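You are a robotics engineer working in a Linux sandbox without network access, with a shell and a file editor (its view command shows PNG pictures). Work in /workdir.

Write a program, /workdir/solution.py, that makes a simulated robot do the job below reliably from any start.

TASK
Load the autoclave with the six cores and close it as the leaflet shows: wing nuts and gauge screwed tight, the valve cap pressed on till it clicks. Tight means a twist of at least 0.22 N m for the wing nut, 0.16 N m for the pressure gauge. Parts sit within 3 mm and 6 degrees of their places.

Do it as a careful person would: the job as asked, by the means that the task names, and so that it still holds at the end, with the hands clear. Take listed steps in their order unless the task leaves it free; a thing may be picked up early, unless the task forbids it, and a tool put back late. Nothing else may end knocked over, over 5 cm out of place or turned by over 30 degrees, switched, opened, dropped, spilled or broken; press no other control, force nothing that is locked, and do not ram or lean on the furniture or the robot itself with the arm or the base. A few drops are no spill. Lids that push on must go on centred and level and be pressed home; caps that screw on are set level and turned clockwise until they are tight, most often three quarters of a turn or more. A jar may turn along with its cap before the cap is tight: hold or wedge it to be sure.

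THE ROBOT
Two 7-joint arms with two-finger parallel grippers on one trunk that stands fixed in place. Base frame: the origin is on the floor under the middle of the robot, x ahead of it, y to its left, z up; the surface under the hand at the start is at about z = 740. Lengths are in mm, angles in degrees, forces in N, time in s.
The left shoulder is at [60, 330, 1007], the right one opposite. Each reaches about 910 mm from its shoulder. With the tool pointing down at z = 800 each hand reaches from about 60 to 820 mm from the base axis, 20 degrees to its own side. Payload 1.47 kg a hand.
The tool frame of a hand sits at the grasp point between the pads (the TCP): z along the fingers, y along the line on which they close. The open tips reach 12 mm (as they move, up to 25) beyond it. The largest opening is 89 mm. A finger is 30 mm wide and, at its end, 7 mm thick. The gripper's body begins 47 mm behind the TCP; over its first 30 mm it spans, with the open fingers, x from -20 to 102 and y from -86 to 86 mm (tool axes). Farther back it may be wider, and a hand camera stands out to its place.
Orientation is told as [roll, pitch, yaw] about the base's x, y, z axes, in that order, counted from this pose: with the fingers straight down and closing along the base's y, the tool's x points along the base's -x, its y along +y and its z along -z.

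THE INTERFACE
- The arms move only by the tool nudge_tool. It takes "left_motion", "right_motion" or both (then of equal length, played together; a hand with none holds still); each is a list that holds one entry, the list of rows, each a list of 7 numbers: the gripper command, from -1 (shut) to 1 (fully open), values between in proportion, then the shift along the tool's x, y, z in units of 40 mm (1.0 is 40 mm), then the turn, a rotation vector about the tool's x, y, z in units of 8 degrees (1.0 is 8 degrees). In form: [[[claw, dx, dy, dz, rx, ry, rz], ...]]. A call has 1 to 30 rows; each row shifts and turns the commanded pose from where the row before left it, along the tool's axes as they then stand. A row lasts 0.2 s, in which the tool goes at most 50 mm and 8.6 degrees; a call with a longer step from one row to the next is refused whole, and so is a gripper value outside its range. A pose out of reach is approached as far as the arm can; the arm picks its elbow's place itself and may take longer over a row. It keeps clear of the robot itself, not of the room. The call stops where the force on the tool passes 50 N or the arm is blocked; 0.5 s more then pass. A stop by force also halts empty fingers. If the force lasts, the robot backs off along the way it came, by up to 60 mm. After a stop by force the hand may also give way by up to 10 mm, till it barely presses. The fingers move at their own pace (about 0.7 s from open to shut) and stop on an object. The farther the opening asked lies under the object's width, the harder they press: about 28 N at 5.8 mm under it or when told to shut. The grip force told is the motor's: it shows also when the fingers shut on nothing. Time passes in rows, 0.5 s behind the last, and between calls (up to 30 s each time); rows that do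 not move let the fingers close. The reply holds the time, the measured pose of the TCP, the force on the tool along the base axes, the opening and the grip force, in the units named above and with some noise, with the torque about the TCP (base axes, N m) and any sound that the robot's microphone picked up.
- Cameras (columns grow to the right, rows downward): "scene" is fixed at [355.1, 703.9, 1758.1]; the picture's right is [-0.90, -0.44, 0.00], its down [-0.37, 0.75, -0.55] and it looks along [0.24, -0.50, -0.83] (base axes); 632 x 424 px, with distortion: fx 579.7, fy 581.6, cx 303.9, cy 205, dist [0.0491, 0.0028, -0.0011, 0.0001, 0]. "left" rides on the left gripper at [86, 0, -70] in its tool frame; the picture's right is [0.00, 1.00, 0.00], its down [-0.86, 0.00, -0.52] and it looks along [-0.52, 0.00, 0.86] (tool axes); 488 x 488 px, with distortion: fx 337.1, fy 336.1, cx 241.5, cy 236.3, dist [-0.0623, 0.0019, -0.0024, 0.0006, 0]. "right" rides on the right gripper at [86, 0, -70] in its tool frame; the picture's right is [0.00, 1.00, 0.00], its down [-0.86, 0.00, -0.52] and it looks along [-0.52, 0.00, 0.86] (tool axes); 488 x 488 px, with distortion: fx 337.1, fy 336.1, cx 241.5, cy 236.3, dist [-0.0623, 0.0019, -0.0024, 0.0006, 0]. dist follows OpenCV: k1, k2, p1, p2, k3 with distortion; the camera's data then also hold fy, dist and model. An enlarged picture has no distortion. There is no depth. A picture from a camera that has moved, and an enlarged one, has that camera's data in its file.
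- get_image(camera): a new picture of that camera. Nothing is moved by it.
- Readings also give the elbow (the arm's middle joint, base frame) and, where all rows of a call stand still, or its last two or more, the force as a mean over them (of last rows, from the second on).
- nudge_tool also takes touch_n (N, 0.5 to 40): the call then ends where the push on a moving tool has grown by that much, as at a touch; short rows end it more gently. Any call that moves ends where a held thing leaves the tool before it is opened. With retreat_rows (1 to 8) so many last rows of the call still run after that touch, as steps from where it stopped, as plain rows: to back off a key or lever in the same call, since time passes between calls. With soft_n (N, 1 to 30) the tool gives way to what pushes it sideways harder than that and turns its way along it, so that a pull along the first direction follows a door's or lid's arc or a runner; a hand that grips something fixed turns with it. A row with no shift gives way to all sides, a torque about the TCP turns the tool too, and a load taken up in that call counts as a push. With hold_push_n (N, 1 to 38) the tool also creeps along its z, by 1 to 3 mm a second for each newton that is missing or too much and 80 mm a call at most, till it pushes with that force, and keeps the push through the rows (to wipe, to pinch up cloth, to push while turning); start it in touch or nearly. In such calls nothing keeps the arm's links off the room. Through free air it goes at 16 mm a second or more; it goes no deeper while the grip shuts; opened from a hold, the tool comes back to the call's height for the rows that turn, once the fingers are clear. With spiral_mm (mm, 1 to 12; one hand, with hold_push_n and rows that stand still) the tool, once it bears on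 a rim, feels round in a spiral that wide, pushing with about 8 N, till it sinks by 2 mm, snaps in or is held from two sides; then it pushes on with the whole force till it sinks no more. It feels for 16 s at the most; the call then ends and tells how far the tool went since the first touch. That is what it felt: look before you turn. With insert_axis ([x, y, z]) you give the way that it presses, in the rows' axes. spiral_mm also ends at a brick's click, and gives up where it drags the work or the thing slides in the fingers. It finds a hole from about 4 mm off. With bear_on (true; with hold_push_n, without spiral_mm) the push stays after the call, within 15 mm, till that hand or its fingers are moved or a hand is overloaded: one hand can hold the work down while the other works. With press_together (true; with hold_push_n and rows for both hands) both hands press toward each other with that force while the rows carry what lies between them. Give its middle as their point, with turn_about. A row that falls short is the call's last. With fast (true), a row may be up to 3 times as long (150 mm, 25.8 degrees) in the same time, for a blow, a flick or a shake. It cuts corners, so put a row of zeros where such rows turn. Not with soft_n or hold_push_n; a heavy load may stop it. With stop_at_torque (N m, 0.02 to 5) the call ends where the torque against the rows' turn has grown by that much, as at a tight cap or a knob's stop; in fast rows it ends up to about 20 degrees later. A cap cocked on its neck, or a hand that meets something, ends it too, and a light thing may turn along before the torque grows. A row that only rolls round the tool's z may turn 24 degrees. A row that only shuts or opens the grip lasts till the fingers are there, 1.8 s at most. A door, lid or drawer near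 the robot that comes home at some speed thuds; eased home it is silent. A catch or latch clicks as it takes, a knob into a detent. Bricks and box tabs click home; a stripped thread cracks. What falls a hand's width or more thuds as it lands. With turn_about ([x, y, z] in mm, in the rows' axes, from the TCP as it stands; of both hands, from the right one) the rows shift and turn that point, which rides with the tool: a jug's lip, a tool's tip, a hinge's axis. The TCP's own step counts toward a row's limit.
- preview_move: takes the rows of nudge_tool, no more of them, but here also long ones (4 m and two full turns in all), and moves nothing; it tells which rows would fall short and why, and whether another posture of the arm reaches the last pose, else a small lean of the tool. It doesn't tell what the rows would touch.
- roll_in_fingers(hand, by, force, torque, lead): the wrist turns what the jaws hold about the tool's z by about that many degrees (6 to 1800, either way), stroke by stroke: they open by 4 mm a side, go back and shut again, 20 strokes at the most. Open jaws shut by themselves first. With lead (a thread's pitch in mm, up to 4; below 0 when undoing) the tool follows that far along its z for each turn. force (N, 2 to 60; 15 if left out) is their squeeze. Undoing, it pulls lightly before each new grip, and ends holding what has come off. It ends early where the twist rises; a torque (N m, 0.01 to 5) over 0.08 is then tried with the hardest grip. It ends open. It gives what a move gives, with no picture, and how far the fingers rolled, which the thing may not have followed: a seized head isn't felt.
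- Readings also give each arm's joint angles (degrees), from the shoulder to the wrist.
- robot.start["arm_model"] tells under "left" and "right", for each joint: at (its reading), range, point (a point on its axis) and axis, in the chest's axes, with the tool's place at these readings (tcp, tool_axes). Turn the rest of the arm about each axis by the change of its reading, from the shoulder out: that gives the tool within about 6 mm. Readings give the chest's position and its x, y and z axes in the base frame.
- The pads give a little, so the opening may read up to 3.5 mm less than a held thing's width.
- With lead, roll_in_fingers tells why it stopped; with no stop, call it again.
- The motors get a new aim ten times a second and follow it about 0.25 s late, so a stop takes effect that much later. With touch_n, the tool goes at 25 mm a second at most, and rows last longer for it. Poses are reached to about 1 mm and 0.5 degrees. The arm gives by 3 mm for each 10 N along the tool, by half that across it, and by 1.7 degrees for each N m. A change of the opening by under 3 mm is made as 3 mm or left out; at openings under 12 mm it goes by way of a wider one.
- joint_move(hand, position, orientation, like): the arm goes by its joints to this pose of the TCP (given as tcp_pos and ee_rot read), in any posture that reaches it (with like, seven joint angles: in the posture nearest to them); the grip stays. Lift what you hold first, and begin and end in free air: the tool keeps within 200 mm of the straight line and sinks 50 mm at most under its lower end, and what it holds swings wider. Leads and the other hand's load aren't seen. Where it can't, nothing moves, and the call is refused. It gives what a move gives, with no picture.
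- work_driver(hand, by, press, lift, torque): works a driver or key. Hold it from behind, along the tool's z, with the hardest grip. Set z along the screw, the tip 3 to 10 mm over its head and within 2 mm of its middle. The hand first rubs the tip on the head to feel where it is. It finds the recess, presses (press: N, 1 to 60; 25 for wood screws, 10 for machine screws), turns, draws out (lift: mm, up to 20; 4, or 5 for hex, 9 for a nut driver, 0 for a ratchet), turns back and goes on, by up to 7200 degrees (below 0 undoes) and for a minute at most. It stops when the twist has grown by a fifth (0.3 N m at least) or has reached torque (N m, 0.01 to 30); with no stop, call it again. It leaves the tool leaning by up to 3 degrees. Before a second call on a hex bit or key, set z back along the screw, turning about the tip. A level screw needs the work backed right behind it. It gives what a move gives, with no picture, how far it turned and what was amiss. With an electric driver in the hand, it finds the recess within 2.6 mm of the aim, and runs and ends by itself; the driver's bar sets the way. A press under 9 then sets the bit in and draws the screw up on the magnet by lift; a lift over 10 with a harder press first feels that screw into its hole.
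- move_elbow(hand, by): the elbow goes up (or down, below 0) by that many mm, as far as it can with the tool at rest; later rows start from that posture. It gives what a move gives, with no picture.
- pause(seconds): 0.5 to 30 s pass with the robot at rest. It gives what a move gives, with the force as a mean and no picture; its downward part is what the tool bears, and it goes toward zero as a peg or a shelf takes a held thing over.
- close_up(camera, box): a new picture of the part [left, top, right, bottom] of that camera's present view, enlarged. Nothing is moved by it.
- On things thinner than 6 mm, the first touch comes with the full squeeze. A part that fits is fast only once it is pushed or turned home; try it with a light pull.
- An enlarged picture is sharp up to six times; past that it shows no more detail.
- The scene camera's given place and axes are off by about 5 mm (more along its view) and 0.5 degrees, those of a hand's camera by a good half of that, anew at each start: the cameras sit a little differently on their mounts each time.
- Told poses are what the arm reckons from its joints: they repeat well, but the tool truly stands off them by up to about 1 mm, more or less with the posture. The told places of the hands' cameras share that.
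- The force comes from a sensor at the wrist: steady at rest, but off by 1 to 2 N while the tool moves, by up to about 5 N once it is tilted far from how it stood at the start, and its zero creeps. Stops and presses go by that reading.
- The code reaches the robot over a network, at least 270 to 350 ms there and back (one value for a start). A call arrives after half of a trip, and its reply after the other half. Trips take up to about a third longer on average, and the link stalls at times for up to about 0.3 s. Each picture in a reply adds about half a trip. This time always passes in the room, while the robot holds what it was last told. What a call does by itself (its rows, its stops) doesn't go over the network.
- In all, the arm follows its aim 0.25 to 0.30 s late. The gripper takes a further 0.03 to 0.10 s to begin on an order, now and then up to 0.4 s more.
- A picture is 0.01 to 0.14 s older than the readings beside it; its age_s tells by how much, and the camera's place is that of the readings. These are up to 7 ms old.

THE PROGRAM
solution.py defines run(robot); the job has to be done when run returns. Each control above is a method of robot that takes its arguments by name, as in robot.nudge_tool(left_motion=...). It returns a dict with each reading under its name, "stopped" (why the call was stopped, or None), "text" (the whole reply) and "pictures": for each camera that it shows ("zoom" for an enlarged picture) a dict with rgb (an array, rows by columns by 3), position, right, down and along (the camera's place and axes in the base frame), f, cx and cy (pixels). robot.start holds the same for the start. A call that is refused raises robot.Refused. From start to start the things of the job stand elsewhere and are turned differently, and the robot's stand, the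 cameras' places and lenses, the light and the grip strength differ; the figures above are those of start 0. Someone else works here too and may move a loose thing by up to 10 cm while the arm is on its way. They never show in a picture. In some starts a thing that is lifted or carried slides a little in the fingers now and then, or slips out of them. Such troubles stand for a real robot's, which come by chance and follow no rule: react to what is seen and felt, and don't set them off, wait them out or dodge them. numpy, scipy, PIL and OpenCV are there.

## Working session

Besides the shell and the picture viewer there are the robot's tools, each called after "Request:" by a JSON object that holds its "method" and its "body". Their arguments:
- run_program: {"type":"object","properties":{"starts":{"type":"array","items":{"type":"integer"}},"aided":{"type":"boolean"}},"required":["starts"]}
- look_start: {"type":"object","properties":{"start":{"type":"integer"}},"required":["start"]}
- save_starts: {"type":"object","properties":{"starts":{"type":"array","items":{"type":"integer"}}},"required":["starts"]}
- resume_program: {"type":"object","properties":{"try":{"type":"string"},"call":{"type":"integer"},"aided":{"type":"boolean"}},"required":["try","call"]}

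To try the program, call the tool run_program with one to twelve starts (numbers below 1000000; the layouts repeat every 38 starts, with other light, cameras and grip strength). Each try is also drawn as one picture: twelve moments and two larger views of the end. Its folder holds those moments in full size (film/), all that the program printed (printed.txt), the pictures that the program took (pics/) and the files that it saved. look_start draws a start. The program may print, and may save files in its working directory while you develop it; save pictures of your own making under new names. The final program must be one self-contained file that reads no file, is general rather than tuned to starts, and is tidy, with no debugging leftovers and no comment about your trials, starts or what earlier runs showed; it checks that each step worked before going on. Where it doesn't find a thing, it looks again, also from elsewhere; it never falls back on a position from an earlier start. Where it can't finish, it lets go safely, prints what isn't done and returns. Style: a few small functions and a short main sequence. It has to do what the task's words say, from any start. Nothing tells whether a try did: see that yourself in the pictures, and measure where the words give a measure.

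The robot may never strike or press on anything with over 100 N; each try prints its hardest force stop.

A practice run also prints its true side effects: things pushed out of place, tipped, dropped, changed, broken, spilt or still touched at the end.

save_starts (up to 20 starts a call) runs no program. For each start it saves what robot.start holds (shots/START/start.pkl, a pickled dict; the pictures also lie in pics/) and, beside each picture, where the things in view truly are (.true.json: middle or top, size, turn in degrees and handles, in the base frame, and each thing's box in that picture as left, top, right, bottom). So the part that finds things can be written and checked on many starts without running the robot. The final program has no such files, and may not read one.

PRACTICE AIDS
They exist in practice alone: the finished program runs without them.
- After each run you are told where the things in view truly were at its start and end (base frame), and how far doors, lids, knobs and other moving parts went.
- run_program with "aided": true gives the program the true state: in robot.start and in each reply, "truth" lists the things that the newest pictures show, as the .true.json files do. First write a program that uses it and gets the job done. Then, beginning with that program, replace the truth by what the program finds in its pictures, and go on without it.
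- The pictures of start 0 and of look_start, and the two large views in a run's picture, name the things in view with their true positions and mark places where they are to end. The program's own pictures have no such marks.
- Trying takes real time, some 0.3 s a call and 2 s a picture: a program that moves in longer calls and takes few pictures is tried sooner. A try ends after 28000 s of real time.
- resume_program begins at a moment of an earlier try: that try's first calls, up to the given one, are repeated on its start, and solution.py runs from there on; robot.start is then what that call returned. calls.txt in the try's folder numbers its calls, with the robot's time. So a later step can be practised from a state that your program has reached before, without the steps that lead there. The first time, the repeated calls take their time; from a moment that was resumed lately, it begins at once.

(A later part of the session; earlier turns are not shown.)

```bash
cd /workdir && cat src/a_head.py src/b_arm.py src/c_view.py
```

```text
"""Loads the bench autoclave and closes it, in the order of its leaflet."""
from collections import namedtuple
from itertools import product

import cv2
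import numpy as np
from scipy.spatial import ConvexHull
from scipy.spatial.transform import Rotation

UP = np.array([0.0, 0.0, 1.0])
TABLE = 740.0


class Trouble(Exception):
    """A step went wrong in a way that another attempt may mend."""


class Lost(Exception):
    """The job can't be finished."""


# ---------------------------------------------------------------- poses (4 x 4 matrices, mm and degrees)

def turn(vector):
    return Rotation.from_rotvec(np.asarray(vector, float), degrees=True).as_matrix()


def pose(at=(0, 0, 0), axes=np.eye(3)):
    matrix = np.eye(4)
    matrix[:3, :3], matrix[:3, 3] = axes, at
    return matrix


def spin(degrees):
    return pose(axes=turn([0, 0, degrees]))


def raised(frame, by):
    return pose([0, 0, by]) @ frame


def inverse(frame):
    return pose(-frame[:3, :3].T @ frame[:3, 3], frame[:3, :3].T)


def apply(frame, points):
    return np.asarray(points, float) @ frame[:3, :3].T + frame[:3, 3]


def heading(vector):
    return np.degrees(np.arctan2(vector[1], vector[0]))


def polar(radius, degrees, z=0.0):
    angle = np.radians(degrees)
    return np.stack(np.broadcast_arrays(radius * np.cos(angle), radius * np.sin(angle), z), -1)


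def wrap(degrees, period=360):
    return (degrees + period / 2) % period - period / 2


def slant(frame):
    """Angle between the frame's z axis and the upright."""
    return np.degrees(np.arccos(np.clip(frame[2, 2], -1, 1)))


def apart(a, b):
    """Distance in plan between two frames."""
    return np.linalg.norm(a[:2, 3] - b[:2, 3])


def pointing(yaw, tilt=0.0):
    """Tool axes with the fingers down; a positive tilt lifts the camera's side."""
    return turn([0, 0, yaw]) @ turn([0, tilt, 0]) @ np.diag([-1.0, 1.0, -1.0])


# ---------------------------------------------------------------- arms

def tip_reach(width):
    """How far the finger tips stand beyond the TCP at this opening."""
    return np.sqrt(55 ** 2 - ((width - 17) / 2) ** 2) - 30.4


class Arm:
    def __init__(self, robot, name):
        self.robot, self.name = robot, name
        self.model = {key: np.array(value, float) for key, value in robot.start["arm_model"][name].items()}
        self.chest = np.array(robot.start["chest position"])
        self.shoulder = self.chest + self.model["point"][0]
        self.opening, self.mount, self.tint, self.heard = 89.0, np.eye(4), None, ""
        self.read(robot.start)
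        self.aim = self.pose

    def read(self, reply):
        angles = Rotation.from_euler("xyz", reply[self.name + "_ee_rot"], degrees=True)
        self.pose = pose(reply[self.name + "_tcp_pos"], angles.as_matrix() @ pointing(0))
        self.width = reply[self.name + "_gripper_width"]
        self.force = np.array(reply.get(self.name + "_mean force", reply[self.name + "_force"]))
        self.torque = np.array(reply[self.name + "_torque"])
        self.joints = np.array(reply[self.name + "_joint angles"])
        self.stopped, self.text = reply["stopped"], reply["text"]
        self.heard += " ".join(line for line in self.text.splitlines() if line.startswith("heard"))

    def forward(self, joints):
        """Joint axes, joint places, tool axes and TCP for a batch of postures."""
        m, count = self.model, len(joints)
        rot, shift, axes, points = np.tile(np.eye(3), (count, 1, 1)), np.tile(self.chest, (count, 1)), [], []
        for j in range(7):
            axes.append(rot @ m["axis"][j])
            points.append(rot @ m["point"][j] + shift)
            rot = rot @ turn(np.outer(joints[:, j] - m["at"][j], m["axis"][j]))
            shift = points[-1] - rot @ m["point"][j]
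        return np.stack(axes, 1), np.stack(points, 1), rot @ m["tool_axes"].T, rot @ m["tcp"] + shift

    def solve(self, frames, seed=None):
        """Elbow-up postures for a batch of tool poses, and how comfortable they are (below 0: out of reach)."""
        frames = np.reshape(frames, (-1, 4, 4))
        side, (low, high) = np.sign(self.model["axis"][0, 2]), self.model["range"].T
        bearing = heading((frames[:, :3, 3] - 200 * frames[:, :3, 2] - self.shoulder).T)
        yaw = heading(frames[:, :3, 1].T) - 90
        joints = np.tile([0.0, 20, 0, 100, 0, 60, 0], (len(frames), 1))
        joints[:, 0], joints[:, 6] = side * bearing, side * wrap(180 - yaw + bearing)
        if seed is not None:
            joints[:] = seed
        weight = np.array([1, 1, 0.15, 1, 1, 1, 1.0])
        for _ in range(30):
            axes, points, rot, tcp = self.forward(joints)
            miss = np.hstack([frames[:, :3, 3] - tcp,
                              300 * Rotation.from_matrix(frames[:, :3, :3] @ rot.transpose(0, 2, 1)).as_rotvec()])
            jac = np.concatenate([np.cross(axes, tcp[:, None] - points), 300 * axes], 2) * weight[:, None]
            step = jac @ np.linalg.solve(jac.transpose(0, 2, 1) @ jac + 60 * np.eye(6), miss[..., None])
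            step = np.degrees(step[..., 0]) * weight
            joints = np.clip(joints + step / np.maximum(1, np.abs(step).max(1, keepdims=True) / 20), low, high)
        ease = np.column_stack([np.minimum(joints - low, high - joints) - [15, 10, 15, 5, 30, 10, 25],
                                2.5 * (joints[:, 3] - 32), 60 - np.abs(joints[:, 2]), 2 * (joints[:, 5] - 22)]).min(1)
        return joints, np.where(np.linalg.norm(miss, axis=1) < 1.5, ease, -99)

    def travel(self, frame):
        """A free move by the joints, high over everything."""
        if self.aim[2, 3] < 990:
            self.move(raised(self.aim, 1010 - self.aim[2, 3]))
        angles = Rotation.from_matrix(frame[:3, :3] @ pointing(0)).as_euler("xyz", degrees=True)
        self.read(self.robot.joint_move(hand=self.name, position=frame[:3, 3].tolist(), orientation=angles.tolist(),
                                        like=self.solve(frame)[0][0].tolist()))
        self.aim = self.pose if self.stopped else frame

    def arc(self, goal):
        """Poses from here to the goal round the shoulder, such that the wrist never winds past its stop."""
        ends = []
        for frame in (self.aim, goal):
            offset = frame[:3, 3] - self.shoulder
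            yaw = heading(frame[:3, 1]) - 90
            lean = Rotation.from_matrix(pointing(yaw).T @ frame[:3, :3]).as_rotvec(degrees=True)
            wrist = (yaw - heading(offset - 200 * frame[:3, 2])) % 360
            ends.append([np.hypot(*offset[:2]), heading(offset), offset[2], heading(offset - 200 * frame[:3, 2]) + wrist, *lean])
        change = np.subtract(ends[1], ends[0])
        count = max(np.linalg.norm(goal[:3, 3] - self.aim[:3, 3]) / 30, np.linalg.norm(change[3:]) / 7.5)
        return np.array([pose(self.shoulder + polar(*row[:3]), pointing(row[3]) @ turn(row[4:]))
                         for row in np.linspace(*ends, int(count) + 2)])

    def move(self, *frames, step=40, twist=8, rest=0, **options):
        """Straight moves through the given poses; tells whether something stopped them."""
        rows = []
        for frame in frames:
            change = Rotation.from_matrix(self.aim[:3, :3].T @ frame[:3, :3]).as_rotvec(degrees=True)
            way = self.aim[:3, :3].T @ (frame[:3, 3] - self.aim[:3, 3])
            count = max(1, int(np.ceil(max(np.linalg.norm(way) / step, np.linalg.norm(change) / twist))))
            rows += [[*(turn(-change * i / count) @ way / count / 40), *(change / count / 8)] for i in range(count)]
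            self.aim = frame
        rows = [[float(x) for x in (self.opening / 44.5 - 1, *row)] for row in rows + [np.zeros(6)] * rest]
        for first in range(0, len(rows), 30):
            self.read(self.robot.nudge_tool(**{self.name + "_motion": [rows[first:first + 30]]}, **options))
            if self.stopped:
                break
        cut = bool(self.stopped) or "out of reach" in self.text and np.abs(self.pose - self.aim).max() > 4
        if cut:
            self.aim = self.pose
        return cut

    def park(self):
        side = np.sign(self.shoulder[1])
        self.travel(pose([330, 480 * side, 1020], pointing(180 + 30 * side)))

    def grip(self, opening):
        self.opening = float(np.clip(opening, 0, 89))
        self.move(rest=1)


# ---------------------------------------------------------------- pictures

CAMERA = pose([86, 0, -70], np.array([[0, 1, 0], [-0.857, 0, -0.515], [-0.515, 0, 0.857]]).T)
GREY, BRASS, RED, BARE, WOOD = range(5)


def ramp(values, low, high):
    return np.clip((values - low) / (high - low), 0, 1)


def fill(image, corners, value):
    """Paints the convex hull of the corners, which are given as row and column."""
    cv2.fillConvexPoly(image, cv2.convexHull(np.round(16 * corners[:, 1::-1]).astype(np.int32)), float(value), shift=4)


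def disc(radius):
    return cv2.getStructuringElement(cv2.MORPH_ELLIPSE, (2 * int(radius) + 1,) * 2)


class View:
    """An undistorted picture from a hand's camera, with the things that may hide others in it."""

    def __init__(self, picture, arm, blockers=()):
        u, _, v = np.linalg.svd(np.column_stack([picture["right"], picture["down"], picture["along"]]))
        self.arm, self.told = arm, pose(picture["position"], u @ v)
        self.focal, self.centre = picture["f"], np.array([picture["cx"], picture["cy"]])
        self.rgb = cv2.GaussianBlur(picture["rgb"].astype(np.float32), (0, 0), 0.8)
        self.blockers = [(fingers(arm.width), arm.pose), *blockers]
        self.colours = self.sort_colours()

    @property
    def camera(self):
        return self.told @ self.arm.mount

    def scale(self, point):
        """Pixels to the mm at this point."""
        return self.focal / max(20, apply(inverse(self.camera), point)[2])

    def project(self, points):
        local = apply(inverse(self.camera), points)
        return self.centre + self.focal * local[..., :2] / np.maximum(local[..., 2:], 1)

    def sort_colours(self):
        """How surely each pixel is grey, brass, red, bare bench or wood. The blue bench gives the colour cast."""
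        red, green, blue = np.log(self.rgb + 8).transpose(2, 0, 1)
        hues = np.dstack([red - blue, green - (red + blue) / 2])
        if self.arm.tint is None:
            self.arm.tint = np.median(hues[hues[..., 0] <= np.percentile(hues[..., 0], 50)], axis=0)
        warmth, yellow = (hues - self.arm.tint).transpose(2, 0, 1)
        bare, warm = ramp(warmth, 0.21, 0.13), ramp(warmth, 0.42, 0.56)
        brass, red = warm * ramp(yellow, 0.045, 0.085), warm * ramp(yellow, -0.06, -0.14)
        shown = np.ones(warmth.shape, np.float32)
        for shape, frame in self.blockers:
            for solid in shape.solids:
                fill(shown, self.project(apply(frame, solid))[:, ::-1], 0)
        return np.dstack([1 - bare - warm, brass, red, bare, warm - brass - red]) * cv2.erode(shown, disc(4))[..., None]

    def plan(self, colour, corner, size, cell=1):
        """A colour as it lies on a level grid whose rows run along x from the corner."""
        steps = self.camera[:3, :3].T @ np.column_stack([[0, cell, 0], [cell, 0, 0], corner - self.camera[:3, 3]])
        lens = np.array([[self.focal, 0, self.centre[0]], [0, self.focal, self.centre[1]], [0, 0, 1]])
        return cv2.warpPerspective(self.colours[..., colour].astype(np.float32), lens @ steps, size[::-1],
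                                   flags=cv2.INTER_LINEAR | cv2.WARP_INVERSE_MAP)


def snap(arm, point=None, radius=None, blockers=()):
    """A picture from the hand's camera, enlarged round a point if one is given."""
    box = [0, 0, 488, 488]
    if radius:
        x, y, depth = apply(inverse(arm.pose @ CAMERA @ arm.mount), point)
        half = np.clip(337 * radius / depth, 41, 243)
        u, v = np.clip([241.5 + 337 * x / depth, 236.3 + 337 * y / depth], half, 487 - half)
        box = [int(edge) for edge in (u - half, v - half, u + half, v + half)]
    return View(arm.robot.close_up(camera=arm.name, box=box)["pictures"]["zoom"], arm, blockers)


def viewpoint(arm, point, distance, wrist, tilt, lean=0):
    """The tool pose that centres the point in the camera, leaning away from the shoulder by so many degrees."""
    bearing = heading(point - arm.shoulder)
    axes = turn(polar(lean, bearing - 90)) @ pointing(bearing + wrist, tilt)
    return pose(point - axes @ apply(CAMERA, [0, 0, distance]), axes)
```

```bash
cd /workdir && cat src/d_fit.py src/e_parts.py src/f_room.py
```

```text
# ---------------------------------------------------------------- shapes, and fitting them to pictures

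def circle(radius, z, at=(0, 0), count=48):
    return polar(radius, np.arange(count) * 360 / count, z) + [at[0], at[1], 0]


def lathe(*profile, at=(0, 0), count=48):
    return np.vstack([circle(radius, z, at, count) for radius, z in profile])


def block(xs, ys, zs):
    return np.array(list(product(xs, ys, zs)), float)


class Shape:
    """Convex solids, given by their corners, and closed lines that show on them."""

    def __init__(self, solids, rims=()):
        self.solids, self.rims = list(solids), list(rims)
        self.faces = [np.unique(ConvexHull(solid).equations.round(4), axis=0) for solid in self.solids]
        self.corners = np.vstack(self.solids)
        self.middle = (self.corners.min(0) + self.corners.max(0)) / 2
        self.radius = np.linalg.norm(self.corners - self.middle, axis=1).max()

    def hides(self, eye, points, margin):
        hidden = np.zeros(len(points), bool)
        for faces in self.faces:
            near = faces[:, :3] @ eye + faces[:, 3] - margin
            far = points @ faces[:, :3].T + faces[:, 3] - margin
            cut = near / np.where(np.abs(near - far) < 1e-9, 1e-9, near - far)
            enters = np.where((near > 0) & (far <= 0), cut, 0).max(1)
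            leaves = np.where((near <= 0) & (far > 0), cut, 1).min(1)
            hidden |= ~((near > 0) & (far > 0)).any(1) & (enters < leaves)
        return hidden

    def outline(self, view, frame):
        """Visible edge points in the shape's own axes, and the edges' normals in the picture."""
        loops = [solid[cv2.convexHull(view.project(apply(frame, solid)).astype(np.float32), returnPoints=False)[:, 0]]
                 for solid in self.solids] + self.rims
        points, normals = [], []
        for loop in loops:
            loop = np.vstack([loop, loop[:1]])
            steps = np.diff(view.project(apply(frame, loop)), axis=0)
            lengths = np.linalg.norm(steps, axis=1) + 1e-9
            run = np.append(0, np.cumsum(lengths))
            marks = np.arange(2, run[-1], max(4, run[-1] / 250))
            index = np.searchsorted(run, marks) - 1
            points.append(loop[index] + np.diff(loop, axis=0)[index] * ((marks - run[index]) / lengths[index])[:, None])
            normals.append(steps[index, ::-1] * [1, -1] / lengths[index, None])
        points, normals = np.vstack(points), np.vstack(normals)
        placed = apply(frame, points)
        pixels = view.project(placed)
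        shown = ((pixels > 3) & (pixels < np.array(view.rgb.shape[1::-1]) - 4)).all(1)
        for shape, where, margin in [(self, frame, -0.15)] + [(*blocker, 0.8) for blocker in view.blockers]:
            back = inverse(where)
            shown &= ~shape.hides(apply(back, view.camera[:3, 3]), apply(back, placed), margin)
        return points[shown], normals[shown]


def nearest_edges(image, pixels, normals, reach):
    """Offset along each normal of the best edge within reach, and whether there is one."""
    offsets = np.arange(-np.ceil(reach) - 1, np.ceil(reach) + 1.1, 0.5)
    grid = (pixels[:, None] + offsets[:, None] * normals[:, None]).astype(np.float32)
    profile = cv2.remap(image, grid[..., 0], grid[..., 1], cv2.INTER_LINEAR, borderMode=cv2.BORDER_REPLICATE)
    slope = np.linalg.norm(np.atleast_3d(profile[:, 2:] - profile[:, :-2]), axis=2)
    before, here, after = slope[:, :-2], slope[:, 1:-1], slope[:, 2:]
    peaks = here * (here > before) * (here >= after) * (here > 2.5) * np.exp(-(offsets[2:-2] / reach) ** 2)
    best = np.arange(len(pixels)), peaks.argmax(1)
    bend = np.minimum(before[best] - 2 * here[best] + after[best], -1e-6)
    return offsets[2:-2][best[1]] + 0.25 * (before[best] - after[best]) / bend, peaks[best] > 0


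def nudged(frame, change, centre=np.zeros(3), axes=np.eye(3)):
    """The frame shifted, and turned about one of its points, along the given axes."""
    point = apply(frame, centre)
    return pose(point + axes @ change[:3], turn(axes @ change[3:6])) @ pose(-point) @ frame


def fit(views, shape, frame, spread, reach=3.0, axes=np.eye(3), arm=None):
    """Moves the shape onto the edges in the views; with an arm, that hand's camera mount is fitted too.

    Spread is how far the pose may be off (x, y, z and turns about them), reach how far edges are sought, in mm.
    Returns the pose and the share of the outline that lies on edges.
    """
    spread = np.array(list(spread) + [3, 3, 3, 0.3, 0.3, 0.3] * (arm is not None), float)
    change, share = np.zeros(len(spread)), 0.0

    def place(values):
        if arm:
            arm.mount = pose(values[6:9], turn(values[9:]))
        return nudged(frame, values, shape.middle, axes)

    for scope in np.geomspace(reach, 0.3, 9):
        where, found, total = place(change), [], 0
        for view in views:
            points, normals = shape.outline(view, where)
            total += len(points)
            if len(points):
                scale = view.scale(apply(where, shape.middle))
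                pixels = view.project(apply(where, points))
                offset, seen = nearest_edges(view.rgb, pixels, normals, max(2, scope * scale))
                goal = (pixels * normals).sum(1) + offset
                found.append((view, points[seen], normals[seen], goal[seen], max(0.7, 0.12 * scale, scope * scale / 3)))
        if total < 20:
            return frame, 0.0

        def misses(values):
            where = place(values)
            return np.concatenate([((view.project(apply(where, points)) * normals).sum(1) - goal) / width
                                   for view, points, normals, goal, width in found])

        miss = misses(change)
        slopes = np.column_stack([(misses(change + step) - miss) / 0.01 for step in 0.01 * np.eye(len(change))])
        for _ in range(3):
            weighted = slopes.T * (0.25 / (1 + miss ** 2))
            step = np.linalg.solve(weighted @ slopes + np.diag(spread ** -2), -weighted @ miss - change / spread ** 2)
            change, miss = change + step, miss + slopes @ step
        share = np.sum(np.abs(miss) < 1.5) / total
    return place(change), share


def match(view, kind, point, reach):
    """Resting poses of a kind within reach of the point, each with how well it suits the colours, the best first."""
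    cell, size = 1 + (reach > 150 or kind.shape.radius > 50), kind.shape.radius
    half, eye = int((1.2 * size + 12) / cell), view.camera[:3, 3]
    span, middle = half + reach // cell, np.append(point[:2], TABLE + kind.level)
    seen = {colour: view.plan(colour, middle - [span * cell, span * cell, 0], (2 * span + 1,) * 2, cell)
            for colour in set(kind.colours)}
    found = []
    for rest in kind.rests[::3 if reach > 150 and len(kind.rests) > 12 else 1]:
        frame = pose(np.append(point[:2] - apply(rest, kind.shape.middle)[:2], TABLE)) @ rest
        layers = sorted(zip([apply(frame, solid) for solid in kind.shape.solids], kind.colours), key=lambda layer: layer[0][:, 2].max())
        stencil = np.full((2 * half + 1,) * 2, BARE, np.uint8)
        for corners, colour in layers + [(apply(frame, hole), BARE) for hole in kind.holes]:
            fill(stencil, (eye + (corners - eye) * (middle[2] - eye[2]) / (corners[:, 2:] - eye[2]) - middle) / cell + half, colour)
        score = weights = 0
        for colour, image in seen.items():
            inside = (stencil == colour).astype(np.float32)
            if inside.sum() * cell ** 2 > 40:
                band = cv2.dilate(inside, disc(6 / cell)) - inside
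                weight = inside.sum() ** 0.5
                score = score + weight * cv2.matchTemplate(image, inside / inside.sum() - band / band.sum(), cv2.TM_CCORR)
                weights += weight
        score /= weights
        for peak in np.argwhere((score > 0.3) & (score == cv2.dilate(score, disc(14 / cell)))):
            found.append((score[tuple(peak)], pose([*(peak * cell - reach // cell * cell), 0]) @ frame))
    return sorted(found, key=lambda entry: -entry[0])


# ---------------------------------------------------------------- the parts; each stands on z = 0 as it is to be fitted

STUDS = [polar(66, 45 + 90 * k) for k in range(4)]
RINGS = [polar(28.5, 120 * k) for k in range(3)]
VALVE = polar(36, 0)
WING = [(6.5, 2.2), (12, 2.8), (18.9, 12), (18.9, 18.8), (17.3, 21.5), (12, 21.9), (10.4, 20.3), (6.5, 12)]
ROUND = range(0, 360, 15)


def fingers(width):
    half, tip = width / 2, tip_reach(width)
    solids = [block((-15, 15), (half, half + 7), (tip - 41, tip)),
              block((-8.5, 8.5), (half, half + 13.5), (tip - 41, tip - 9.5)),
              np.vstack([block((-14, 14), (half, half + 24), [tip - 41]), block((-14, 14), (0, half + 52), [tip - 70])])]
    return Shape(solids + [solid * [1, -1, 1] for solid in solids])


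def ring_lines(z):
    return [circle(radius, z, at) for at in RINGS for radius in (15.5, 17.3)]


def standing(period=1, step=15):
    return [spin(yaw) for yaw in range(0, period, step)]


def lying(height, period=360, step=15):
    return [spin(yaw) @ pose([0, 0, height], turn([90, 0, 0])) for yaw in range(0, period, step)]


class Grip:
    """Ways to hold a part such that the jaws close on a line of it, as tool poses in the part's axes."""

    def __init__(self, line, width, yaws, tilts, shifts, depths, axes=np.eye(3)):
        self.line, self.width = np.linspace(*np.array(line, float), 25), width
        self.tools = np.array([pose(self.line[12], axes @ pointing(yaw, tilt)) @ pose([shift, 0, depth - tip_reach(width)])
                               for yaw, tilt, shift, depth in product(yaws, tilts, shifts, depths)])

    def bite(self, tools):
        """The share of the line that lies well between the pads."""
        local = (self.line - tools[:, None, :3, 3]) @ tools[:, :3, :3]
        inside = (np.abs(local[..., 0]) < 13) & (local[..., 2] < tip_reach(self.width) - 1)
        return inside.mean(1)


class Kind:
    """A sort of part: its shape and colours, how it may lie about, and how it may be held."""

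    def __init__(self, name, shape, colours, level, rests, turns, grips, holes=(), drop=2.5):
        self.name, self.shape, self.colours, self.level, self.rests = name, shape, colours, level, rests
        self.turns, self.grips, self.holes, self.drop = np.array([spin(yaw) for yaw in turns]), grips, holes, drop


def axis(top, bottom, at=(0, 0)):
    return [(*at, top), (*at, bottom)]


POT = Shape([lathe((78, -12), (78, -0.5), (77.5, 0), count=96)]
            + [lathe((3.8, 0), (3.8, 31), (2.6, 33), at=at, count=16) for at in STUDS],
            [circle(77.75, -0.2, count=96), circle(48.2, 3, count=96)])
WALL = Shape([np.vstack([polar(radius, [15 * k, 15 * k + 15], z) for radius in radii for z in (-100, top)])
              for k in range(24) for radii, top in (((48.4, 51), 3), ((51, 78), 0))] + POT.solids[1:])
FOOT = Shape([block((-85, 85), (-85, 85), (-100, -84)), block((-10, 16), (-110, 110), (-100, -91)),
              block((85, 500), (-59, -43), (-100, -82)), lathe((49, -100), (49, -80))])

FLANGE = Kind("pot", Shape(POT.solids[:1]), [GREY], 100, [pose([0, 0, 100])], [0], [])
LEANS = (-20, -10, 0, 10, 20, 30)
ASKEW = tuple(side * tilt for side in (-1, 1) for tilt in (32, 45, 55, 70, 90, 110, 125, 140))
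CARRIER = Kind("carrier", Shape([lathe((46.5, 0), (46.5, 4), count=72), lathe((7, 4), (7, 34), count=24),
                                 lathe((4, 34), (4, 76), (2.3, 78), count=16)], ring_lines(7)),
               [GREY] * 3, 4, standing(120), (0, 120, 240), [Grip(axis(76, 50), 8, range(0, 120, 15), LEANS, [0], [10])])
SHELF = Kind("shelf", Shape([lathe((46.5, 0), (46.5, 3), count=72), lathe((7.5, 3), (7.5, 28), count=24)],
                            ring_lines(6) + [circle(4.5, 28, count=24)]),
             [BRASS] * 2, 3, standing(120), (0, 120, 240), [Grip(axis(28, 12), 15, range(0, 120, 15), LEANS, [0], [6])])
CORE = Kind("core", Shape([lathe((13.2, 0), (14, 0.8), (14, 23.2), (13.2, 24))], [circle(13.7, 23.7)]),
            [GREY], 14, standing() + lying(14, 180, 30), ROUND,
            [Grip(axis(23.5, 11), 28, [0], (-16, -10, 0, 10, 16, 25), (-11, -6, 0, 6, 11), (0.5, 8)),
             Grip(axis(23, 1), 28, [0], ASKEW, [0], [6])], drop=18)
SEAL = Kind("seal", Shape([lathe((58, 0), (59, 1), (59, 7), (58, 8), count=96)], [circle(52.3, 8, count=96)]),
            [RED], 5, standing(), ROUND, [Grip(axis(8, 0, (0, 54.3)), 9, (0, 180), (-8, 0, 8), [0], [2.5])],
            holes=[circle(52, 5)], drop=6)
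LID = Kind("lid", Shape([lathe((60.4, 0), (60.4, 6), count=96), lathe((11, 6), (11, 32), count=24),
                         lathe((5, 32), (5, 39), (3.8, 41), count=16), lathe((7, 6), (7, 11), at=VALVE, count=16),
                         lathe((3, 11), (3, 26), at=VALVE, count=12)]
                        + [lathe((11.5, 0), (11.5, 6), at=at, count=24) for at in STUDS],
                        [circle(4.8, 6, at, 24) for at in STUDS]),
           [GREY] * 3 + [BRASS] * 2 + [GREY] * 4, 6, standing(360, 10), [0], [Grip(axis(32, 12), 22, ROUND, LEANS, [0], [7])])
WASHER = Kind("washer", Shape([lathe((9.7, 0), (10.5, 0.8), (10.5, 4.2), (9.7, 5))], [circle(4.9, 5, count=24), circle(9.7, 5)]),
              [GREY], 18, [pose([0, 0, 15]), np.eye(4)], ROUND, [Grip(axis(5, -4), 21, [0], (-10, 0, 10, 20), (-6, 0, 6), [5])],
              holes=[circle(4.3, 5)], drop=12)
NUT = Kind("wing nut", Shape([lathe((7.4, 0), (8, 0.6), (8, 11.4), (7.4, 12), count=32)]
                             + [np.array([(side * x, y, z) for x, z in WING for y in (-2, 2)]) for side in (-1, 1)]),
           [BRASS] * 3, 9, lying(8) + standing(180), (0, 180),
           [Grip(axis(18.8, 12), 37.8, [90], (-15, 0, 15) + ASKEW, (-11, -7, 0, 7, 11), (4, 9)),
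            Grip([(-12, 0, 11), (12, 0, 11)], 22, (0, 180), [0], (-6, 0, 6), [6], turn([90, 0, 0]))]
           + [Grip([(0.7 * side, 0, 13), (-1.3 * side, 0, 16)], 34.6, (90, 270), (-55, -40, -22, 0, 22, 40, 55), (-8, 0, 8), [6],
                   turn([0, 34 * side, 0]) @ turn([90, 0, 0])) for side in (-1, 1)], drop=1.5)
GAUGE = Kind("gauge", Shape([lathe((10, 0), (10.5, 0.5), (10.5, 12.5), (5, 15), count=32), lathe((4.5, 15), (4.5, 22), count=16),
                             apply(pose([0, 0, 46], turn([90, 0, 0])), lathe((23.5, -11), (25, -9.5), (25, 9.5), (23.5, 11)))]),
             [BRASS, BRASS, GREY], 16, lying(11) + standing(180), (0, 180),
             [Grip([(0, -9.5, 46), (0, 9.5, 46)], 50, [90], (-20, 0, 20) + ASKEW, (-6, 0, 6), [10], turn([0, roll, 0]))
              for roll in (0, -18, 18, -36, 36)], drop=0.5)
CAP = Kind("valve cap", Shape([lathe((11, 0), (11, 14)), lathe((11, 14), (11, 24), (9, 26))], [circle(9, 26)]),
           [GREY, RED], 20, standing() + lying(11, 360, 30), ROUND,
           [Grip(axis(24, 8), 22, [0], (-30, -20, -10, 0, 10, 20, 30, 45), (-7, 0, 7), (0, 5)), Grip(axis(24, 2), 22, [0], ASKEW, [0], [6])])
ANY_TURN = np.array(standing(360, 7))
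KINDS = [CARRIER, SHELF, CORE, SEAL, LID, WASHER, NUT, GAUGE, CAP]  #D


# ---------------------------------------------------------------- the bench, and keeping clear of what is on it

CORNER, CELLS = np.array([150, -750, TABLE]), (950, 1500)
BOARD, CLUTTER, SKY = TABLE + 8, TABLE + 26, TABLE + 78


def lattice(xs, ys, zs):
    return block(*[np.linspace(*span, int(abs(span[1] - span[0]) / 7) + 2) if np.ndim(span) else [span]
                   for span in (xs, ys, zs)])


def hand_points(*widths):
    """Points on the outside of the hand at these openings, in the tool's axes."""
    parts = [lattice((-22, 22), (0, 52), -47), lattice((22, 102), (0, 24), -55), lattice((-57, -22), (0, 38), -75)]
    for width in widths:
        half, tip = width / 2, tip_reach(width)
        parts += [lattice((-15, 15), (half, half + 7), (tip - 40, tip)), lattice((-8.5, 8.5), half + 13.5, (tip - 40, tip - 9.5))]
        for back in np.arange(40, 70, 3):
            wide = 12.5 if back < 51 else 6.5
            parts.append(lattice((-wide, wide), half + np.interp(back, [40, 49, 56.5, 65, 70], [14, 25, 33.5, 50, 55]), tip - back))
    return np.vstack(parts + [part * [1, -1, 1] for part in parts] + [lathe(*[(48, z) for z in range(-290, -89, 20)], count=16)])


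def heights(things):
    """A map of how high these things stand, a cell to the mm."""
    image = np.full(CELLS, TABLE, np.float32)
    for solid in sorted((apply(frame, solid) for shape, frame in things for solid in shape.solids), key=lambda s: s[:, 2].max()):
        fill(image, solid - CORNER, solid[:, 2].max())
    return image


def clearance(relief):
    """A map of how far it is to the nearest thing that stands on the bench."""
    return cv2.distanceTransform(np.uint8(relief == TABLE), cv2.DIST_L2, 5)


def under(image, points):
    """What a map holds below each point."""
    cells = np.clip(np.round(points[..., :2] - CORNER[:2]).astype(int), 0, np.array(CELLS) - 1)
    return image[cells[..., 0], cells[..., 1]]


def gaps(relief, frames, points):
    """For each pose, how far the points could still sink."""
    frames = np.reshape(frames, (-1, 4, 4))
    placed = points @ frames[:, :3, :3].transpose(0, 2, 1) + frames[:, None, :3, 3]
    return (placed[..., 2] - under(relief, placed)).min(1)


class Bench:
    """What is known of the bench: the pot, what is fitted to it, and where other things lie."""

    def __init__(self, robot):
        self.robot, self.arms = robot, [Arm(robot, "left"), Arm(robot, "right")]
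        self.pot, self.fitted, self.working = None, [], self.arms[1]
        self.dice, self.doubt, self.near = np.random.default_rng(0), 0, None
        self.forget()

    def forget(self):
        self.views, self.spent, self.ground = [], [], np.full(CELLS, CLUTTER, np.float32)
        self.bulky = np.zeros(CELLS, bool)

    def things(self):
        if self.pot is None:
            return []
        return [(WALL, self.pot), (FOOT, self.pot)] + [(shape, self.pot @ frame) for shape, frame in self.fitted]

    def note(self, view):
        """Marks what a view shows to be bare bench or board. What is left in large patches is leaflet, wall or floor."""
        self.ground[(view.plan(WOOD, CORNER, CELLS) > 0.6) & (self.ground > BOARD)] = BOARD
        self.ground[view.plan(BARE, CORNER, CELLS) > 0.6] = TABLE
        covered = np.uint8((self.ground > BOARD) & (heights(self.things()) == TABLE))
        covered = cv2.morphologyEx(covered, cv2.MORPH_CLOSE, np.ones((9, 9)))
        dense = cv2.blur(np.float32(covered), (260, 100)) > 0.88
        self.bulky = (cv2.dilate(np.uint8(dense), np.ones((100, 260))) & covered) > 0

    def relief(self, margin, floor=TABLE, without=None):
        """How high things stand, grown sideways by a margin. The leaflet and the wall rise steeply behind the pot."""
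        ground = self.ground.copy()
        if without:
            own = cv2.dilate(heights([without]), disc(5)) > TABLE
            ground[own & (ground > BOARD)] = TABLE if apply(without[1], without[0].corners)[:, 2].min() < TABLE + 5 else BOARD
        ground = cv2.morphologyEx(ground, cv2.MORPH_OPEN, disc(2))
        behind = int(self.pot[0, 3] + 150 - CORNER[0])
        ground[behind:] = np.maximum(ground[behind:], TABLE + 1.5 * np.cumsum((self.bulky & (ground > BOARD))[behind:], axis=0))
        return np.maximum(floor, cv2.dilate(np.maximum(ground, heights(self.things())), disc(margin)))

    def nearest(self, point):
        return min(self.arms, key=lambda arm: np.linalg.norm(arm.shoulder - point))

    def use(self, arm):
        """Parks the other arm, if it was at work."""
        other, self.working = self.working, arm
        if other is not arm:
            other.park()


def glide(bench, arm, goal, load=np.zeros((0, 3))):
    """Takes the hand, with the points of its load, over everything to the goal or to just above it."""
    bench.use(arm)
    if np.abs(arm.joints - arm.solve(arm.pose)[0][0]).max() > 75:
        log("UNWIND", arm.joints, arm.solve(arm.pose))  #D
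        arm.park()
    relief = bench.relief(14, SKY)
    points = np.vstack([hand_points(*np.linspace(0, max(arm.opening, arm.width), 3)), load])
    path = arm.arc(goal)
    for _ in range(8):
        level = path[:, 2, 3] + np.maximum(0, 12 - gaps(relief, path, points))
        level = np.maximum.reduce([level, np.append(level[1:], 0), np.append(0, level[:-1])])
        path[:, 2, 3] = np.minimum(np.maximum.accumulate(level), np.maximum.accumulate(level[::-1])[::-1])
        far = np.flatnonzero(arm.solve(path)[1][1:-1] < -20) + 1
        if not len(far):
            break
        path[far, :2, 3] += 0.015 * (arm.shoulder[:2] - path[far, :2, 3])
    last = raised(goal, max(0, 12 - gaps(relief, goal, points)[0]))
    if arm.move(*path, last, step=45, twist=8.4):
        show(arm, f"BLOCKED {arm.joints}")  #D
        raise Trouble("the hand's move was cut short")
```

```bash
cd /workdir && cat src/g_find.py src/h_handle.py
```

```text
# ---------------------------------------------------------------- looking

def middle(kind, frame):
    return apply(frame, kind.shape.middle)


def choose_view(bench, arm, point, distance, wrists, tilt, leans=(0, 12, -12, 25, -25, 38)):
    """The first viewpoint, by lean and wrist angle, that the arm reaches and from which nothing hides the point."""
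    frames = np.array([viewpoint(arm, point, distance + extra, wrist, tilt, lean)
                       for extra in (0, 50) for lean in leans for wrist in wrists])
    merit = np.minimum(arm.solve(frames)[1], 3) - 0.01 * np.arange(len(frames))
    if bench.pot is not None:
        merit += np.minimum(0, gaps(bench.relief(14, SKY), frames, hand_points(89)) - 12) / 3
        eyes, around = (frames @ CAMERA)[:, :3, 3], circle(12, 4, count=12) + point
        for shape, frame in bench.things():
            merit -= [20 * shape.hides(apply(inverse(frame), eye), apply(inverse(frame), around), 0).mean() for eye in eyes]
    return frames[merit.argmax()]


def watch(bench, arm, point, distance, radius=None, wrists=(180, 130, 230, 85, 275), tilt=31, **options):
    """Takes the open hand to a viewpoint and returns the view; with the usual tilt it looks straight down."""
    arm.opening = 89
    glide(bench, arm, choose_view(bench, arm, point, distance, wrists, tilt, **options))
    arm.move(rest=1)
    return snap(arm, point, radius, bench.things())


def look_from_afar(bench, arm, frame, point=None, radius=None):
    """The view from a pose high over the bench, in a list that is empty if the arm can't go there."""
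    bench.use(arm)
    try:
        arm.travel(frame)
    except bench.robot.Refused as refusal:
        log("refused", desc(frame), refusal)  #D
        return []
    arm.grip(89)
    return [snap(arm, point, radius, bench.things())]


def survey(bench, wander=0):
    """Looks down on the whole bench anew, from places that lie up to so far off the usual ones."""
    views = []
    for arm in bench.arms:
        for x, y in ((400, 430), (640, 450), (800, 200), (600, 130), (410, 130)):
            point = np.array([x, y * np.sign(arm.shoulder[1]), TABLE]) + polar(wander, bench.dice.uniform(0, 360))
            views += look_from_afar(bench, arm, choose_view(bench, arm, point, 380, (180, 130, 230), 31))
    bench.forget()
    bench.views = views
    for view in views:
        bench.note(view)


def find_pot(bench):
    """Finds the pot, and fits each camera's mount by looking at it from all round."""
    for attempt in range(3):
        survey(bench, 50 * attempt)
        matches = sorted([(score, frame, view) for view in bench.views for score, frame in match(view, FLANGE, view.camera[:3, 3], 200)],
                         key=lambda entry: -entry[0])
        fits = [fit([view], POT, frame, (10, 10, 0.1, 0.1, 0.1, 5), 15) for _, frame, view in matches[:10]]
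        pot, share = max(fits, key=lambda entry: entry[1], default=(None, 0))
        log("pot", share, pot is not None and desc(pot))  #D
        if share > 0.5:
            break
    else:
        raise Lost("the pot is not to be seen")
    for arm in bench.arms[::-1]:
        views = []
        for distance, wrist, tilt in ((250, 70, 19), (230, 120, 0), (220, 180, 40), (300, 180, 12), (230, 240, 0), (250, 290, 19)):
            frame = choose_view(bench, arm, pot[:3, 3], distance, [wrist], tilt)
            views += look_from_afar(bench, arm, frame, pot[:3, 3], 120)
        pot, share = fit(views, POT, pot, (5, 5, 0.01, 0.05, 0.05, 5), 8, arm=arm)
        log("calibrated", arm.name, desc(pot), share, desc(arm.mount))  #D
    bench.pot = pot


def guesses(bench, kind):
    """Where the survey shows something like this kind of part, the likeliest place first."""
    matches = [(score, middle(kind, frame)) for view in bench.views for score, frame in match(view, kind, view.camera[:3, 3], 290)]
    taken = heights(bench.things()) > TABLE + 40
    points, known = [], [point for owner, point in bench.spent if owner in (kind, None)]
    for score, point in sorted(matches, key=lambda entry: 0.4 * under(bench.bulky, entry[1]) - entry[0]):
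        near = np.linalg.norm((point - bench.nearest(point).shoulder)[:2]) < 900 and abs(point[1]) < 660
        if near and not under(taken, point) and all(np.linalg.norm((point - other)[:2]) > 25 + kind.shape.radius / 2 for other in known + points):
            points.append(point)
    return points


def best_fit(views, kind, frames):
    """The best fit from these resting poses, unless a clearly better one has the part tipped or propped up."""
    frame, share = max((fit(views, kind.shape, frame, (3, 3, 3, 0.3, 0.3, 12), 5) for frame in frames), key=lambda entry: entry[1])
    if share > 0.78:
        return frame, share
    changes = [np.zeros(6), *(15 * np.eye(6)[3:5]), *(-15 * np.eye(6)[3:5]), 8 * np.eye(6)[2]]
    fits = [fit(views, kind.shape, nudged(start, change, kind.shape.middle), (3, 3, 4, 12, 12, 12), 5)
            for start in frames[:2] + [frame] for change in changes]
    log("    level", desc(frame), share, "loose", [round(float(x[1]), 2) for x in fits])  #D
    return max([(frame, share)] + [entry for entry in fits if entry[1] > share + 0.1], key=lambda entry: entry[1])


def inspect(bench, kind, point):
    """Looks closely for a part round the point; returns its pose, or None."""
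    for _ in range(2):
        arm = bench.nearest(point)
        above = watch(bench, arm, np.append(point[:2], TABLE), 240)
        bench.note(above)
        matches = [(score - np.linalg.norm((middle(kind, frame) - point)[:2]) / 600 - 0.3 * under(bench.bulky, middle(kind, frame)), frame)
                   for score, frame in match(above, kind, point, 120)]
        score, frame = max(matches, key=lambda entry: entry[0], default=(0, None))
        log("inspect", kind.name, point, "score", round(score, 2), frame is not None and desc(frame))  #D
        if score < 0.25:
            drawn(above, name="none_" + kind.name)  #D
            return None
        point, before = middle(kind, frame), point
        if np.linalg.norm((point - before)[:2]) < 50:
            break
    frames = [frame for _, frame in sorted(matches, key=lambda entry: -entry[0]) if np.linalg.norm(middle(kind, frame) - point) < 20]
    views = [above, watch(bench, arm, point, 170 + kind.shape.radius, kind.shape.radius + 25, (120, 240, 180, 80, 280), -4)]
    frame, share = best_fit(views, kind, frames[:8])
    log("  fit", desc(frame), round(share, 2))  #D
    drawn(views[1], (kind.shape, frame), name="look_" + kind.name)  #D
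    return frame if share > 0.45 else None


def find(bench, kind, near=None):
    """The pose of a loose part of this kind. It is sought near the given point first."""
    for attempt in range(4):
        if attempt:
            survey(bench, 40 * attempt)
        for point in [near] * (near is not None and attempt == 0) + guesses(bench, kind)[:3 + attempt]:
            frame = inspect(bench, kind, point)
            if frame is not None:
                return frame
            bench.spent.append((kind, point))
    raise Lost(f"no loose {kind.name} is to be seen")


def refit_pot(bench, arm, *blockers):
    """Sees where exactly the pot stands, as reckoned from the arm's present posture."""
    view = snap(arm, bench.pot[:3, 3], 100, list(blockers) + bench.things()[2:])
    pot, share = fit([view], POT, bench.pot, (1, 1, 0.3, 0.05, 0.05, 0.3), 2.5)
    log("  pot", desc(pot), round(share, 2))  #D
    if share > 0.35:
        bench.pot = pot


# ---------------------------------------------------------------- planning

def squared(frame):
    """A part's pose made exactly upright if it nearly is, or with its x axis level if it lies."""
    if slant(frame) < 5:
        return pose(frame[:3, 3]) @ spin(heading(frame[:3, 0]))
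    if slant(frame) > 45:
        return frame @ spin(wrap(heading(frame[2]) + 90, 180))
    return frame


def strain(arm, tools, usable):
    """How awkward the usable poses are for the arm; infinite for the rest and for those out of reach."""
    ease, usable = np.full(len(tools), -99.0), usable & (tools[:, 2, 2] < -0.45)
    if usable.any():
        ease[usable] = arm.solve(tools[usable])[1]
    return np.where(ease < -24, np.inf, np.maximum(0, 15 - ease) / 20) + 2 * (1 + tools[:, 2, 2])


def lifted(tools, by):
    return tools + np.multiply.outer(by, pose(UP) - np.eye(4))


def grasps(bench, kind, frame, tight, wide):
    """For each arm and way to hold the part, the best pose to take it from: cost, arm, grip and tool pose."""
    found = []
    for grip in kind.grips:
        parts = np.tile(squared(frame) @ kind.turns, (len(grip.tools), 1, 1))
        tools, hand = parts @ np.repeat(grip.tools, len(kind.turns), axis=0), hand_points(grip.width, grip.width + 12)
        tools = lifted(tools, np.maximum(0, 1.5 - gaps(tight, tools, hand)))
        bite = grip.bite(np.linalg.inv(parts) @ tools)
        cost = 1.5 * (1 - bite) + 0.5 * (gaps(wide, tools, hand) < 1) + bench.doubt * bench.dice.random(len(tools))
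        for arm in bench.arms:
            total = (cost + strain(arm, tools, bite > 0.35)).reshape(len(grip.tools), -1)
            best = total.argmin(1) + len(kind.turns) * np.arange(len(total))
            found += [(total.flat[i], arm, grip, tools[i], parts[i]) for i in best if np.isfinite(total.flat[i])]
    return sorted(found, key=lambda entry: entry[0])


def landing(reliefs, arm, grip, held, seats, drop):
    """The cost of the best seat for a part so held, that seat, and how far above it the hand may have to let go."""
    tools, hand = seats @ inverse(held), hand_points(grip.width + 4)
    rise, worst = (np.maximum(-3, 1 - gaps(relief, tools, hand)) for relief in reliefs)
    cost = (rise + 3) / 5 + np.minimum(worst - rise, 15) / 25 + strain(arm, lifted(tools, rise), rise < drop)
    return cost.min(), seats[cost.argmin()], rise[cost.argmin()]


def free_spots(bench, kind, frame, seat):
    """Bare places on the bench from which the arm nearest to the seat takes a part with ease."""
    room = clearance(bench.relief(1, without=(kind.shape, frame)))
    spots = block(range(300, 800, 15), range(-500, 500, 15), [TABLE])
    clear, shoulder = under(room, spots) - kind.shape.radius, bench.nearest(seat[:3, 3]).shoulder
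    cost = (np.abs(np.linalg.norm((spots - shoulder)[:, :2], axis=1) - 480) + np.linalg.norm(spots - frame[:3, 3], axis=1) / 3
            - 4 * np.minimum(clear, 55) + 60 * bench.doubt * bench.dice.random(len(spots)))
    chosen = []
    for spot in spots[np.argsort(cost)][clear[np.argsort(cost)] > 15]:
        if len(chosen) < 6 and all(np.linalg.norm(spot - other) > 90 for other in chosen):
            chosen.append(spot)
    return chosen


def plan(bench, kind, frame, seats):
    """Arm, grip, tool pose, the part's pose and its goals: the seats if one grasp serves, else a place on the bench.

    None if no hand can take the part as it lies.
    """
    reliefs = [bench.relief(margin, without=(kind.shape, frame)) for margin in (2, 5)]
    options = grasps(bench, kind, frame, *reliefs)
    spots, shoulder = free_spots(bench, kind, frame, seats[0]), bench.nearest(seats[0, :3, 3]).shoulder
    tiers = [(seats, kind.drop, 4 + kind.drop / 5)] + [(pose(spot) @ np.array(standing(360, 30)), 3, 4) for spot in spots]
    if slant(frame) > 45:
        height = -apply(lying(0)[0], kind.shape.corners)[:, 2].min()
        tiers += [(np.array([pose(spot) @ spin(heading(spot - shoulder) - 90 + by) @ lying(height)[0] @ spin(side)
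                             for by in (-40, 0, 40) for side in (0, 180)]), 3, 4) for spot in spots]
    for goals, drop, limit in tiers + [(goals, drop, np.inf) for goals, drop, _ in tiers]:
        best = limit, None
        for cost, arm, grip, tool, part in options:
            if cost < best[0]:
                cost += landing(reliefs, arm, grip, inverse(tool) @ part, goals, drop)[0]
                best = min(best, (cost, (arm, grip, tool, part, goals)), key=lambda entry: entry[0])
        if best[1]:
            log("plan", kind.name, best[1][0].name, "cost", round(best[0], 2), "of", len(options), "direct" if goals is seats else "relay " + desc(goals[0]), "tool", desc(best[1][2]), "in part", desc(inverse(best[1][3]) @ best[1][2]))  #D
            return best[1]
    return None


# ---------------------------------------------------------------- handling

SEARCH = [np.zeros(3), *polar(1.3, [0, 180, 60, 240, 120, 300]), *polar(2.6, [30, 210, 90, 270, 150, 330])]


def line_up(arm, tool, tries=2):
    """Brings the hand right over the pose by its readings, from which the aim drifts off."""
    for _ in range(tries):
        log("    off", arm.pose[:3, 3] - tool[:3, 3])  #D
        arm.aim = arm.pose
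        arm.move(raised(tool, max(0, arm.pose[2, 3] - tool[2, 3])))
        if apart(arm.pose, tool) < 0.5:
            break
    log("    off end", arm.pose[:3, 3] - tool[:3, 3])  #D


def lower(arm, tool, step=10):
    """Takes the hand straight down to the pose or to a touch; returns how far short it stayed."""
    line_up(arm, tool)
    if arm.pose[2, 3] - tool[2, 3] <= 8 or step <= 2 or not arm.move(raised(tool, 8), step=step, touch_n=5):
        arm.move(tool, step=2, touch_n=5, rest=1)
    log("    miss", arm.pose[:3, 3] - tool[:3, 3])  #D
    return arm.pose[2, 3] - tool[2, 3]


def let_go(arm):
    """Eases off, opens the jaws a little and takes the hand straight up."""
    arm.move(raised(arm.aim, arm.pose[2, 3] - arm.aim[2, 3] + 0.5))
    arm.grip(max(arm.opening, arm.width + 5))
    arm.move(raised(arm.aim, 20), step=5)
    arm.move(raised(arm.aim, 50))


def drag(bench, kind, frame):
    """Draws a part toward open bench under the edge of the shut finger tips."""
    highest = max((apply(frame, solid) for solid in kind.shape.solids), key=lambda solid: solid[:, 2].max())
    top, hand = np.append(highest.mean(0)[:2], highest[:, 2].max()), hand_points(0)
    relief, room = bench.relief(3, without=(kind.shape, frame)), clearance(bench.relief(1, without=(kind.shape, frame)))
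    tools = np.array([pose(top, pointing(yaw, tilt)) @ pose([15 * np.sign(tilt), 0, -tip_reach(0)])
                      for yaw in range(0, 360, 20) for tilt in (-45, -25, 0, 25, 45, 60)])
    options = []
    for way, arm in product(polar(75, range(0, 360, 20)), bench.arms):
        free = np.all([gaps(relief, pose(share * way) @ tools, hand) > -2 for share in (0, 0.3, 0.6, 1)], axis=0)
        space = np.minimum(under(room, top + np.outer([0.2, 0.5, 1], way)), 90)
        cost = strain(arm, tools, free) + strain(arm, pose(way) @ tools, free) + np.linalg.norm(top + way - arm.shoulder) / 60
        cost += 2 * bench.doubt * bench.dice.random() - space.sum() / 30 + 9 * (space.min() < 8)
        options.append((cost.min(), arm, tools[cost.argmin()], way))
    cost, arm, tool, way = min(options, key=lambda option: option[0])
    log("drag", kind.name, round(cost, 2), arm.name, desc(tool), way)  #D
    if np.isfinite(cost):
        arm.opening = 0
        glide(bench, arm, tool)
        if lower(arm, raised(tool, -6)) < 9:
            show(arm, "  on it")  #D
            arm.move(pose(way) @ arm.aim, step=5, hold_push_n=6, insert_axis=(-arm.aim[2, :3]).tolist())
            show(arm, "  dragged")  #D


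def take(bench, kind, frame, seats):
    """Grips the part; returns the arm, the grip, the part's pose in the hand and where it can go."""
    for _ in range(3):
        choice = plan(bench, kind, frame, seats)
        if choice is None:
            drag(bench, kind, frame)
            raise Trouble(f"the {kind.name} lies where no hand can take it")
        arm, grip, tool, part, goals = choice
        arm.opening = grip.width + 12
        glide(bench, arm, tool)
        arm.move(rest=1)
        view = snap(arm, middle(kind, frame), kind.shape.radius + 20, bench.things())
        seen, share = fit([view], kind.shape, frame, (2, 2, 0.3, 0.5, 0.5, 3))
        log("  hover", desc(seen), round(share, 2))  #D
        drawn(view, (kind.shape, seen), name="hover_" + kind.name)  #D
        if share < 0.3:
            raise Trouble(f"the {kind.name} has moved")
        shift, frame = pose(middle(kind, seen) - middle(kind, frame)), seen
        if np.linalg.norm(shift[:3, 3]) < 2.5:
            break
    if lower(arm, shift @ tool) > 3:
        show(arm, "  down")  #D
        raise Trouble(f"something is in the way of the {kind.name}")
    arm.grip(0)
    show(arm, "  shut")  #D
    if abs(arm.width - grip.width) > 4:
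        raise Trouble(f"the jaws have missed the {kind.name}")
    bench.spent.append((None, middle(kind, frame)))
    return arm, grip, inverse(arm.pose) @ shift @ part, goals


def in_hand(bench, arm, kind, held):
    """Sees how the part now lies in the hand and, if the pot is in view, where exactly that stands."""
    arm.move(rest=1)
    frame = arm.pose @ held
    view = snap(arm, middle(kind, frame), kind.shape.radius + 15)
    firm, slid = (fit([view], kind.shape, frame, spread, reach, arm.pose[:3, :3])
                  for spread, reach in (((1.5, 1, 0.03, 2, 0.1, 6), 3), ((1.5, 1, 3, 2, 6, 6), 6)))
    frame, share = slid if slid[1] > firm[1] + 0.1 else firm
    log("    firm", desc(inverse(arm.pose) @ firm[0]), round(firm[1], 2), "slid", desc(inverse(arm.pose) @ slid[0]), round(slid[1], 2))  #D
    log("  in hand", desc(held), "->", desc(inverse(arm.pose) @ frame), round(share, 2))  #D
    drawn(view, (kind.shape, frame), name="hand_" + kind.name)  #D
    if share < 0.3:
        raise Trouble(f"the {kind.name} is not in the hand as it should be")
    if apart(frame, bench.pot) < 100:
        refit_pot(bench, arm, (kind.shape, frame))
    return inverse(arm.pose) @ frame


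def deliver(bench, arm, kind, grip, held, goals, drop):
    """Lifts the part and sets it down on the best of the goals, trying round it where it sticks. Returns that goal."""
    if arm.move(raised(arm.aim, 25), step=10):
        raise Trouble(f"the {kind.name} did not come up")
    reliefs = [bench.relief(margin) for margin in (2, 5)]
    for _ in range(3):
        _, goal, rise = landing(reliefs, arm, grip, held, goals, drop + 20)
        glide(bench, arm, goal @ inverse(held), apply(held, kind.shape.corners))
        seat, before, held = inverse(bench.pot) @ goal, held, in_hand(bench, arm, kind, held)
        if np.abs(apply(held, kind.shape.corners) - apply(before, kind.shape.corners)).max() < 3:
            break
    for offset in SEARCH:
        goal = bench.pot @ seat
        tool = pose(offset) @ goal @ inverse(held)
        if rise < 3 or lower(arm, raised(tool, rise), step=5) < 2:
            lower(arm, raised(tool, -3), step=2)
        gap = arm.pose[2, 3] - tool[2, 3]
        show(arm, f"  set: rise {rise:.1f} gap {gap:.1f} part {desc(arm.pose @ held)} goal {desc(goal)}")  #D
        if abs(arm.width - grip.width) > 4:
            raise Trouble(f"the {kind.name} has left the hand")
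        if gap < max(rise + 1, min(drop + 2, 4)):
            if gap > 6:
                arm.move(raised(arm.aim, 1))
                line_up(arm, tool, 6)
            return goal
        arm.move(raised(arm.aim, 5))
        held = in_hand(bench, arm, kind, held)
    raise Trouble(f"the {kind.name} does not go down")


def carry(bench, kind, frame, seats):
    """Takes the part to a seat, or to a better place on the bench; returns where. In trouble it puts it back."""
    arm, grip, held, goals = take(bench, kind, frame, seats)
    source = arm.pose
    for hand in bench.arms:
        hand.heard = ""
    try:
        goal = deliver(bench, arm, kind, grip, held, goals, kind.drop if goals is seats else 3)
    except Trouble:
        arm.move(rest=3)
        if arm.width > 3:
            glide(bench, arm, source, apply(held, kind.shape.corners))
            lower(arm, source, step=2)
        raise
    let_go(arm)
    return goal, goals is seats
```

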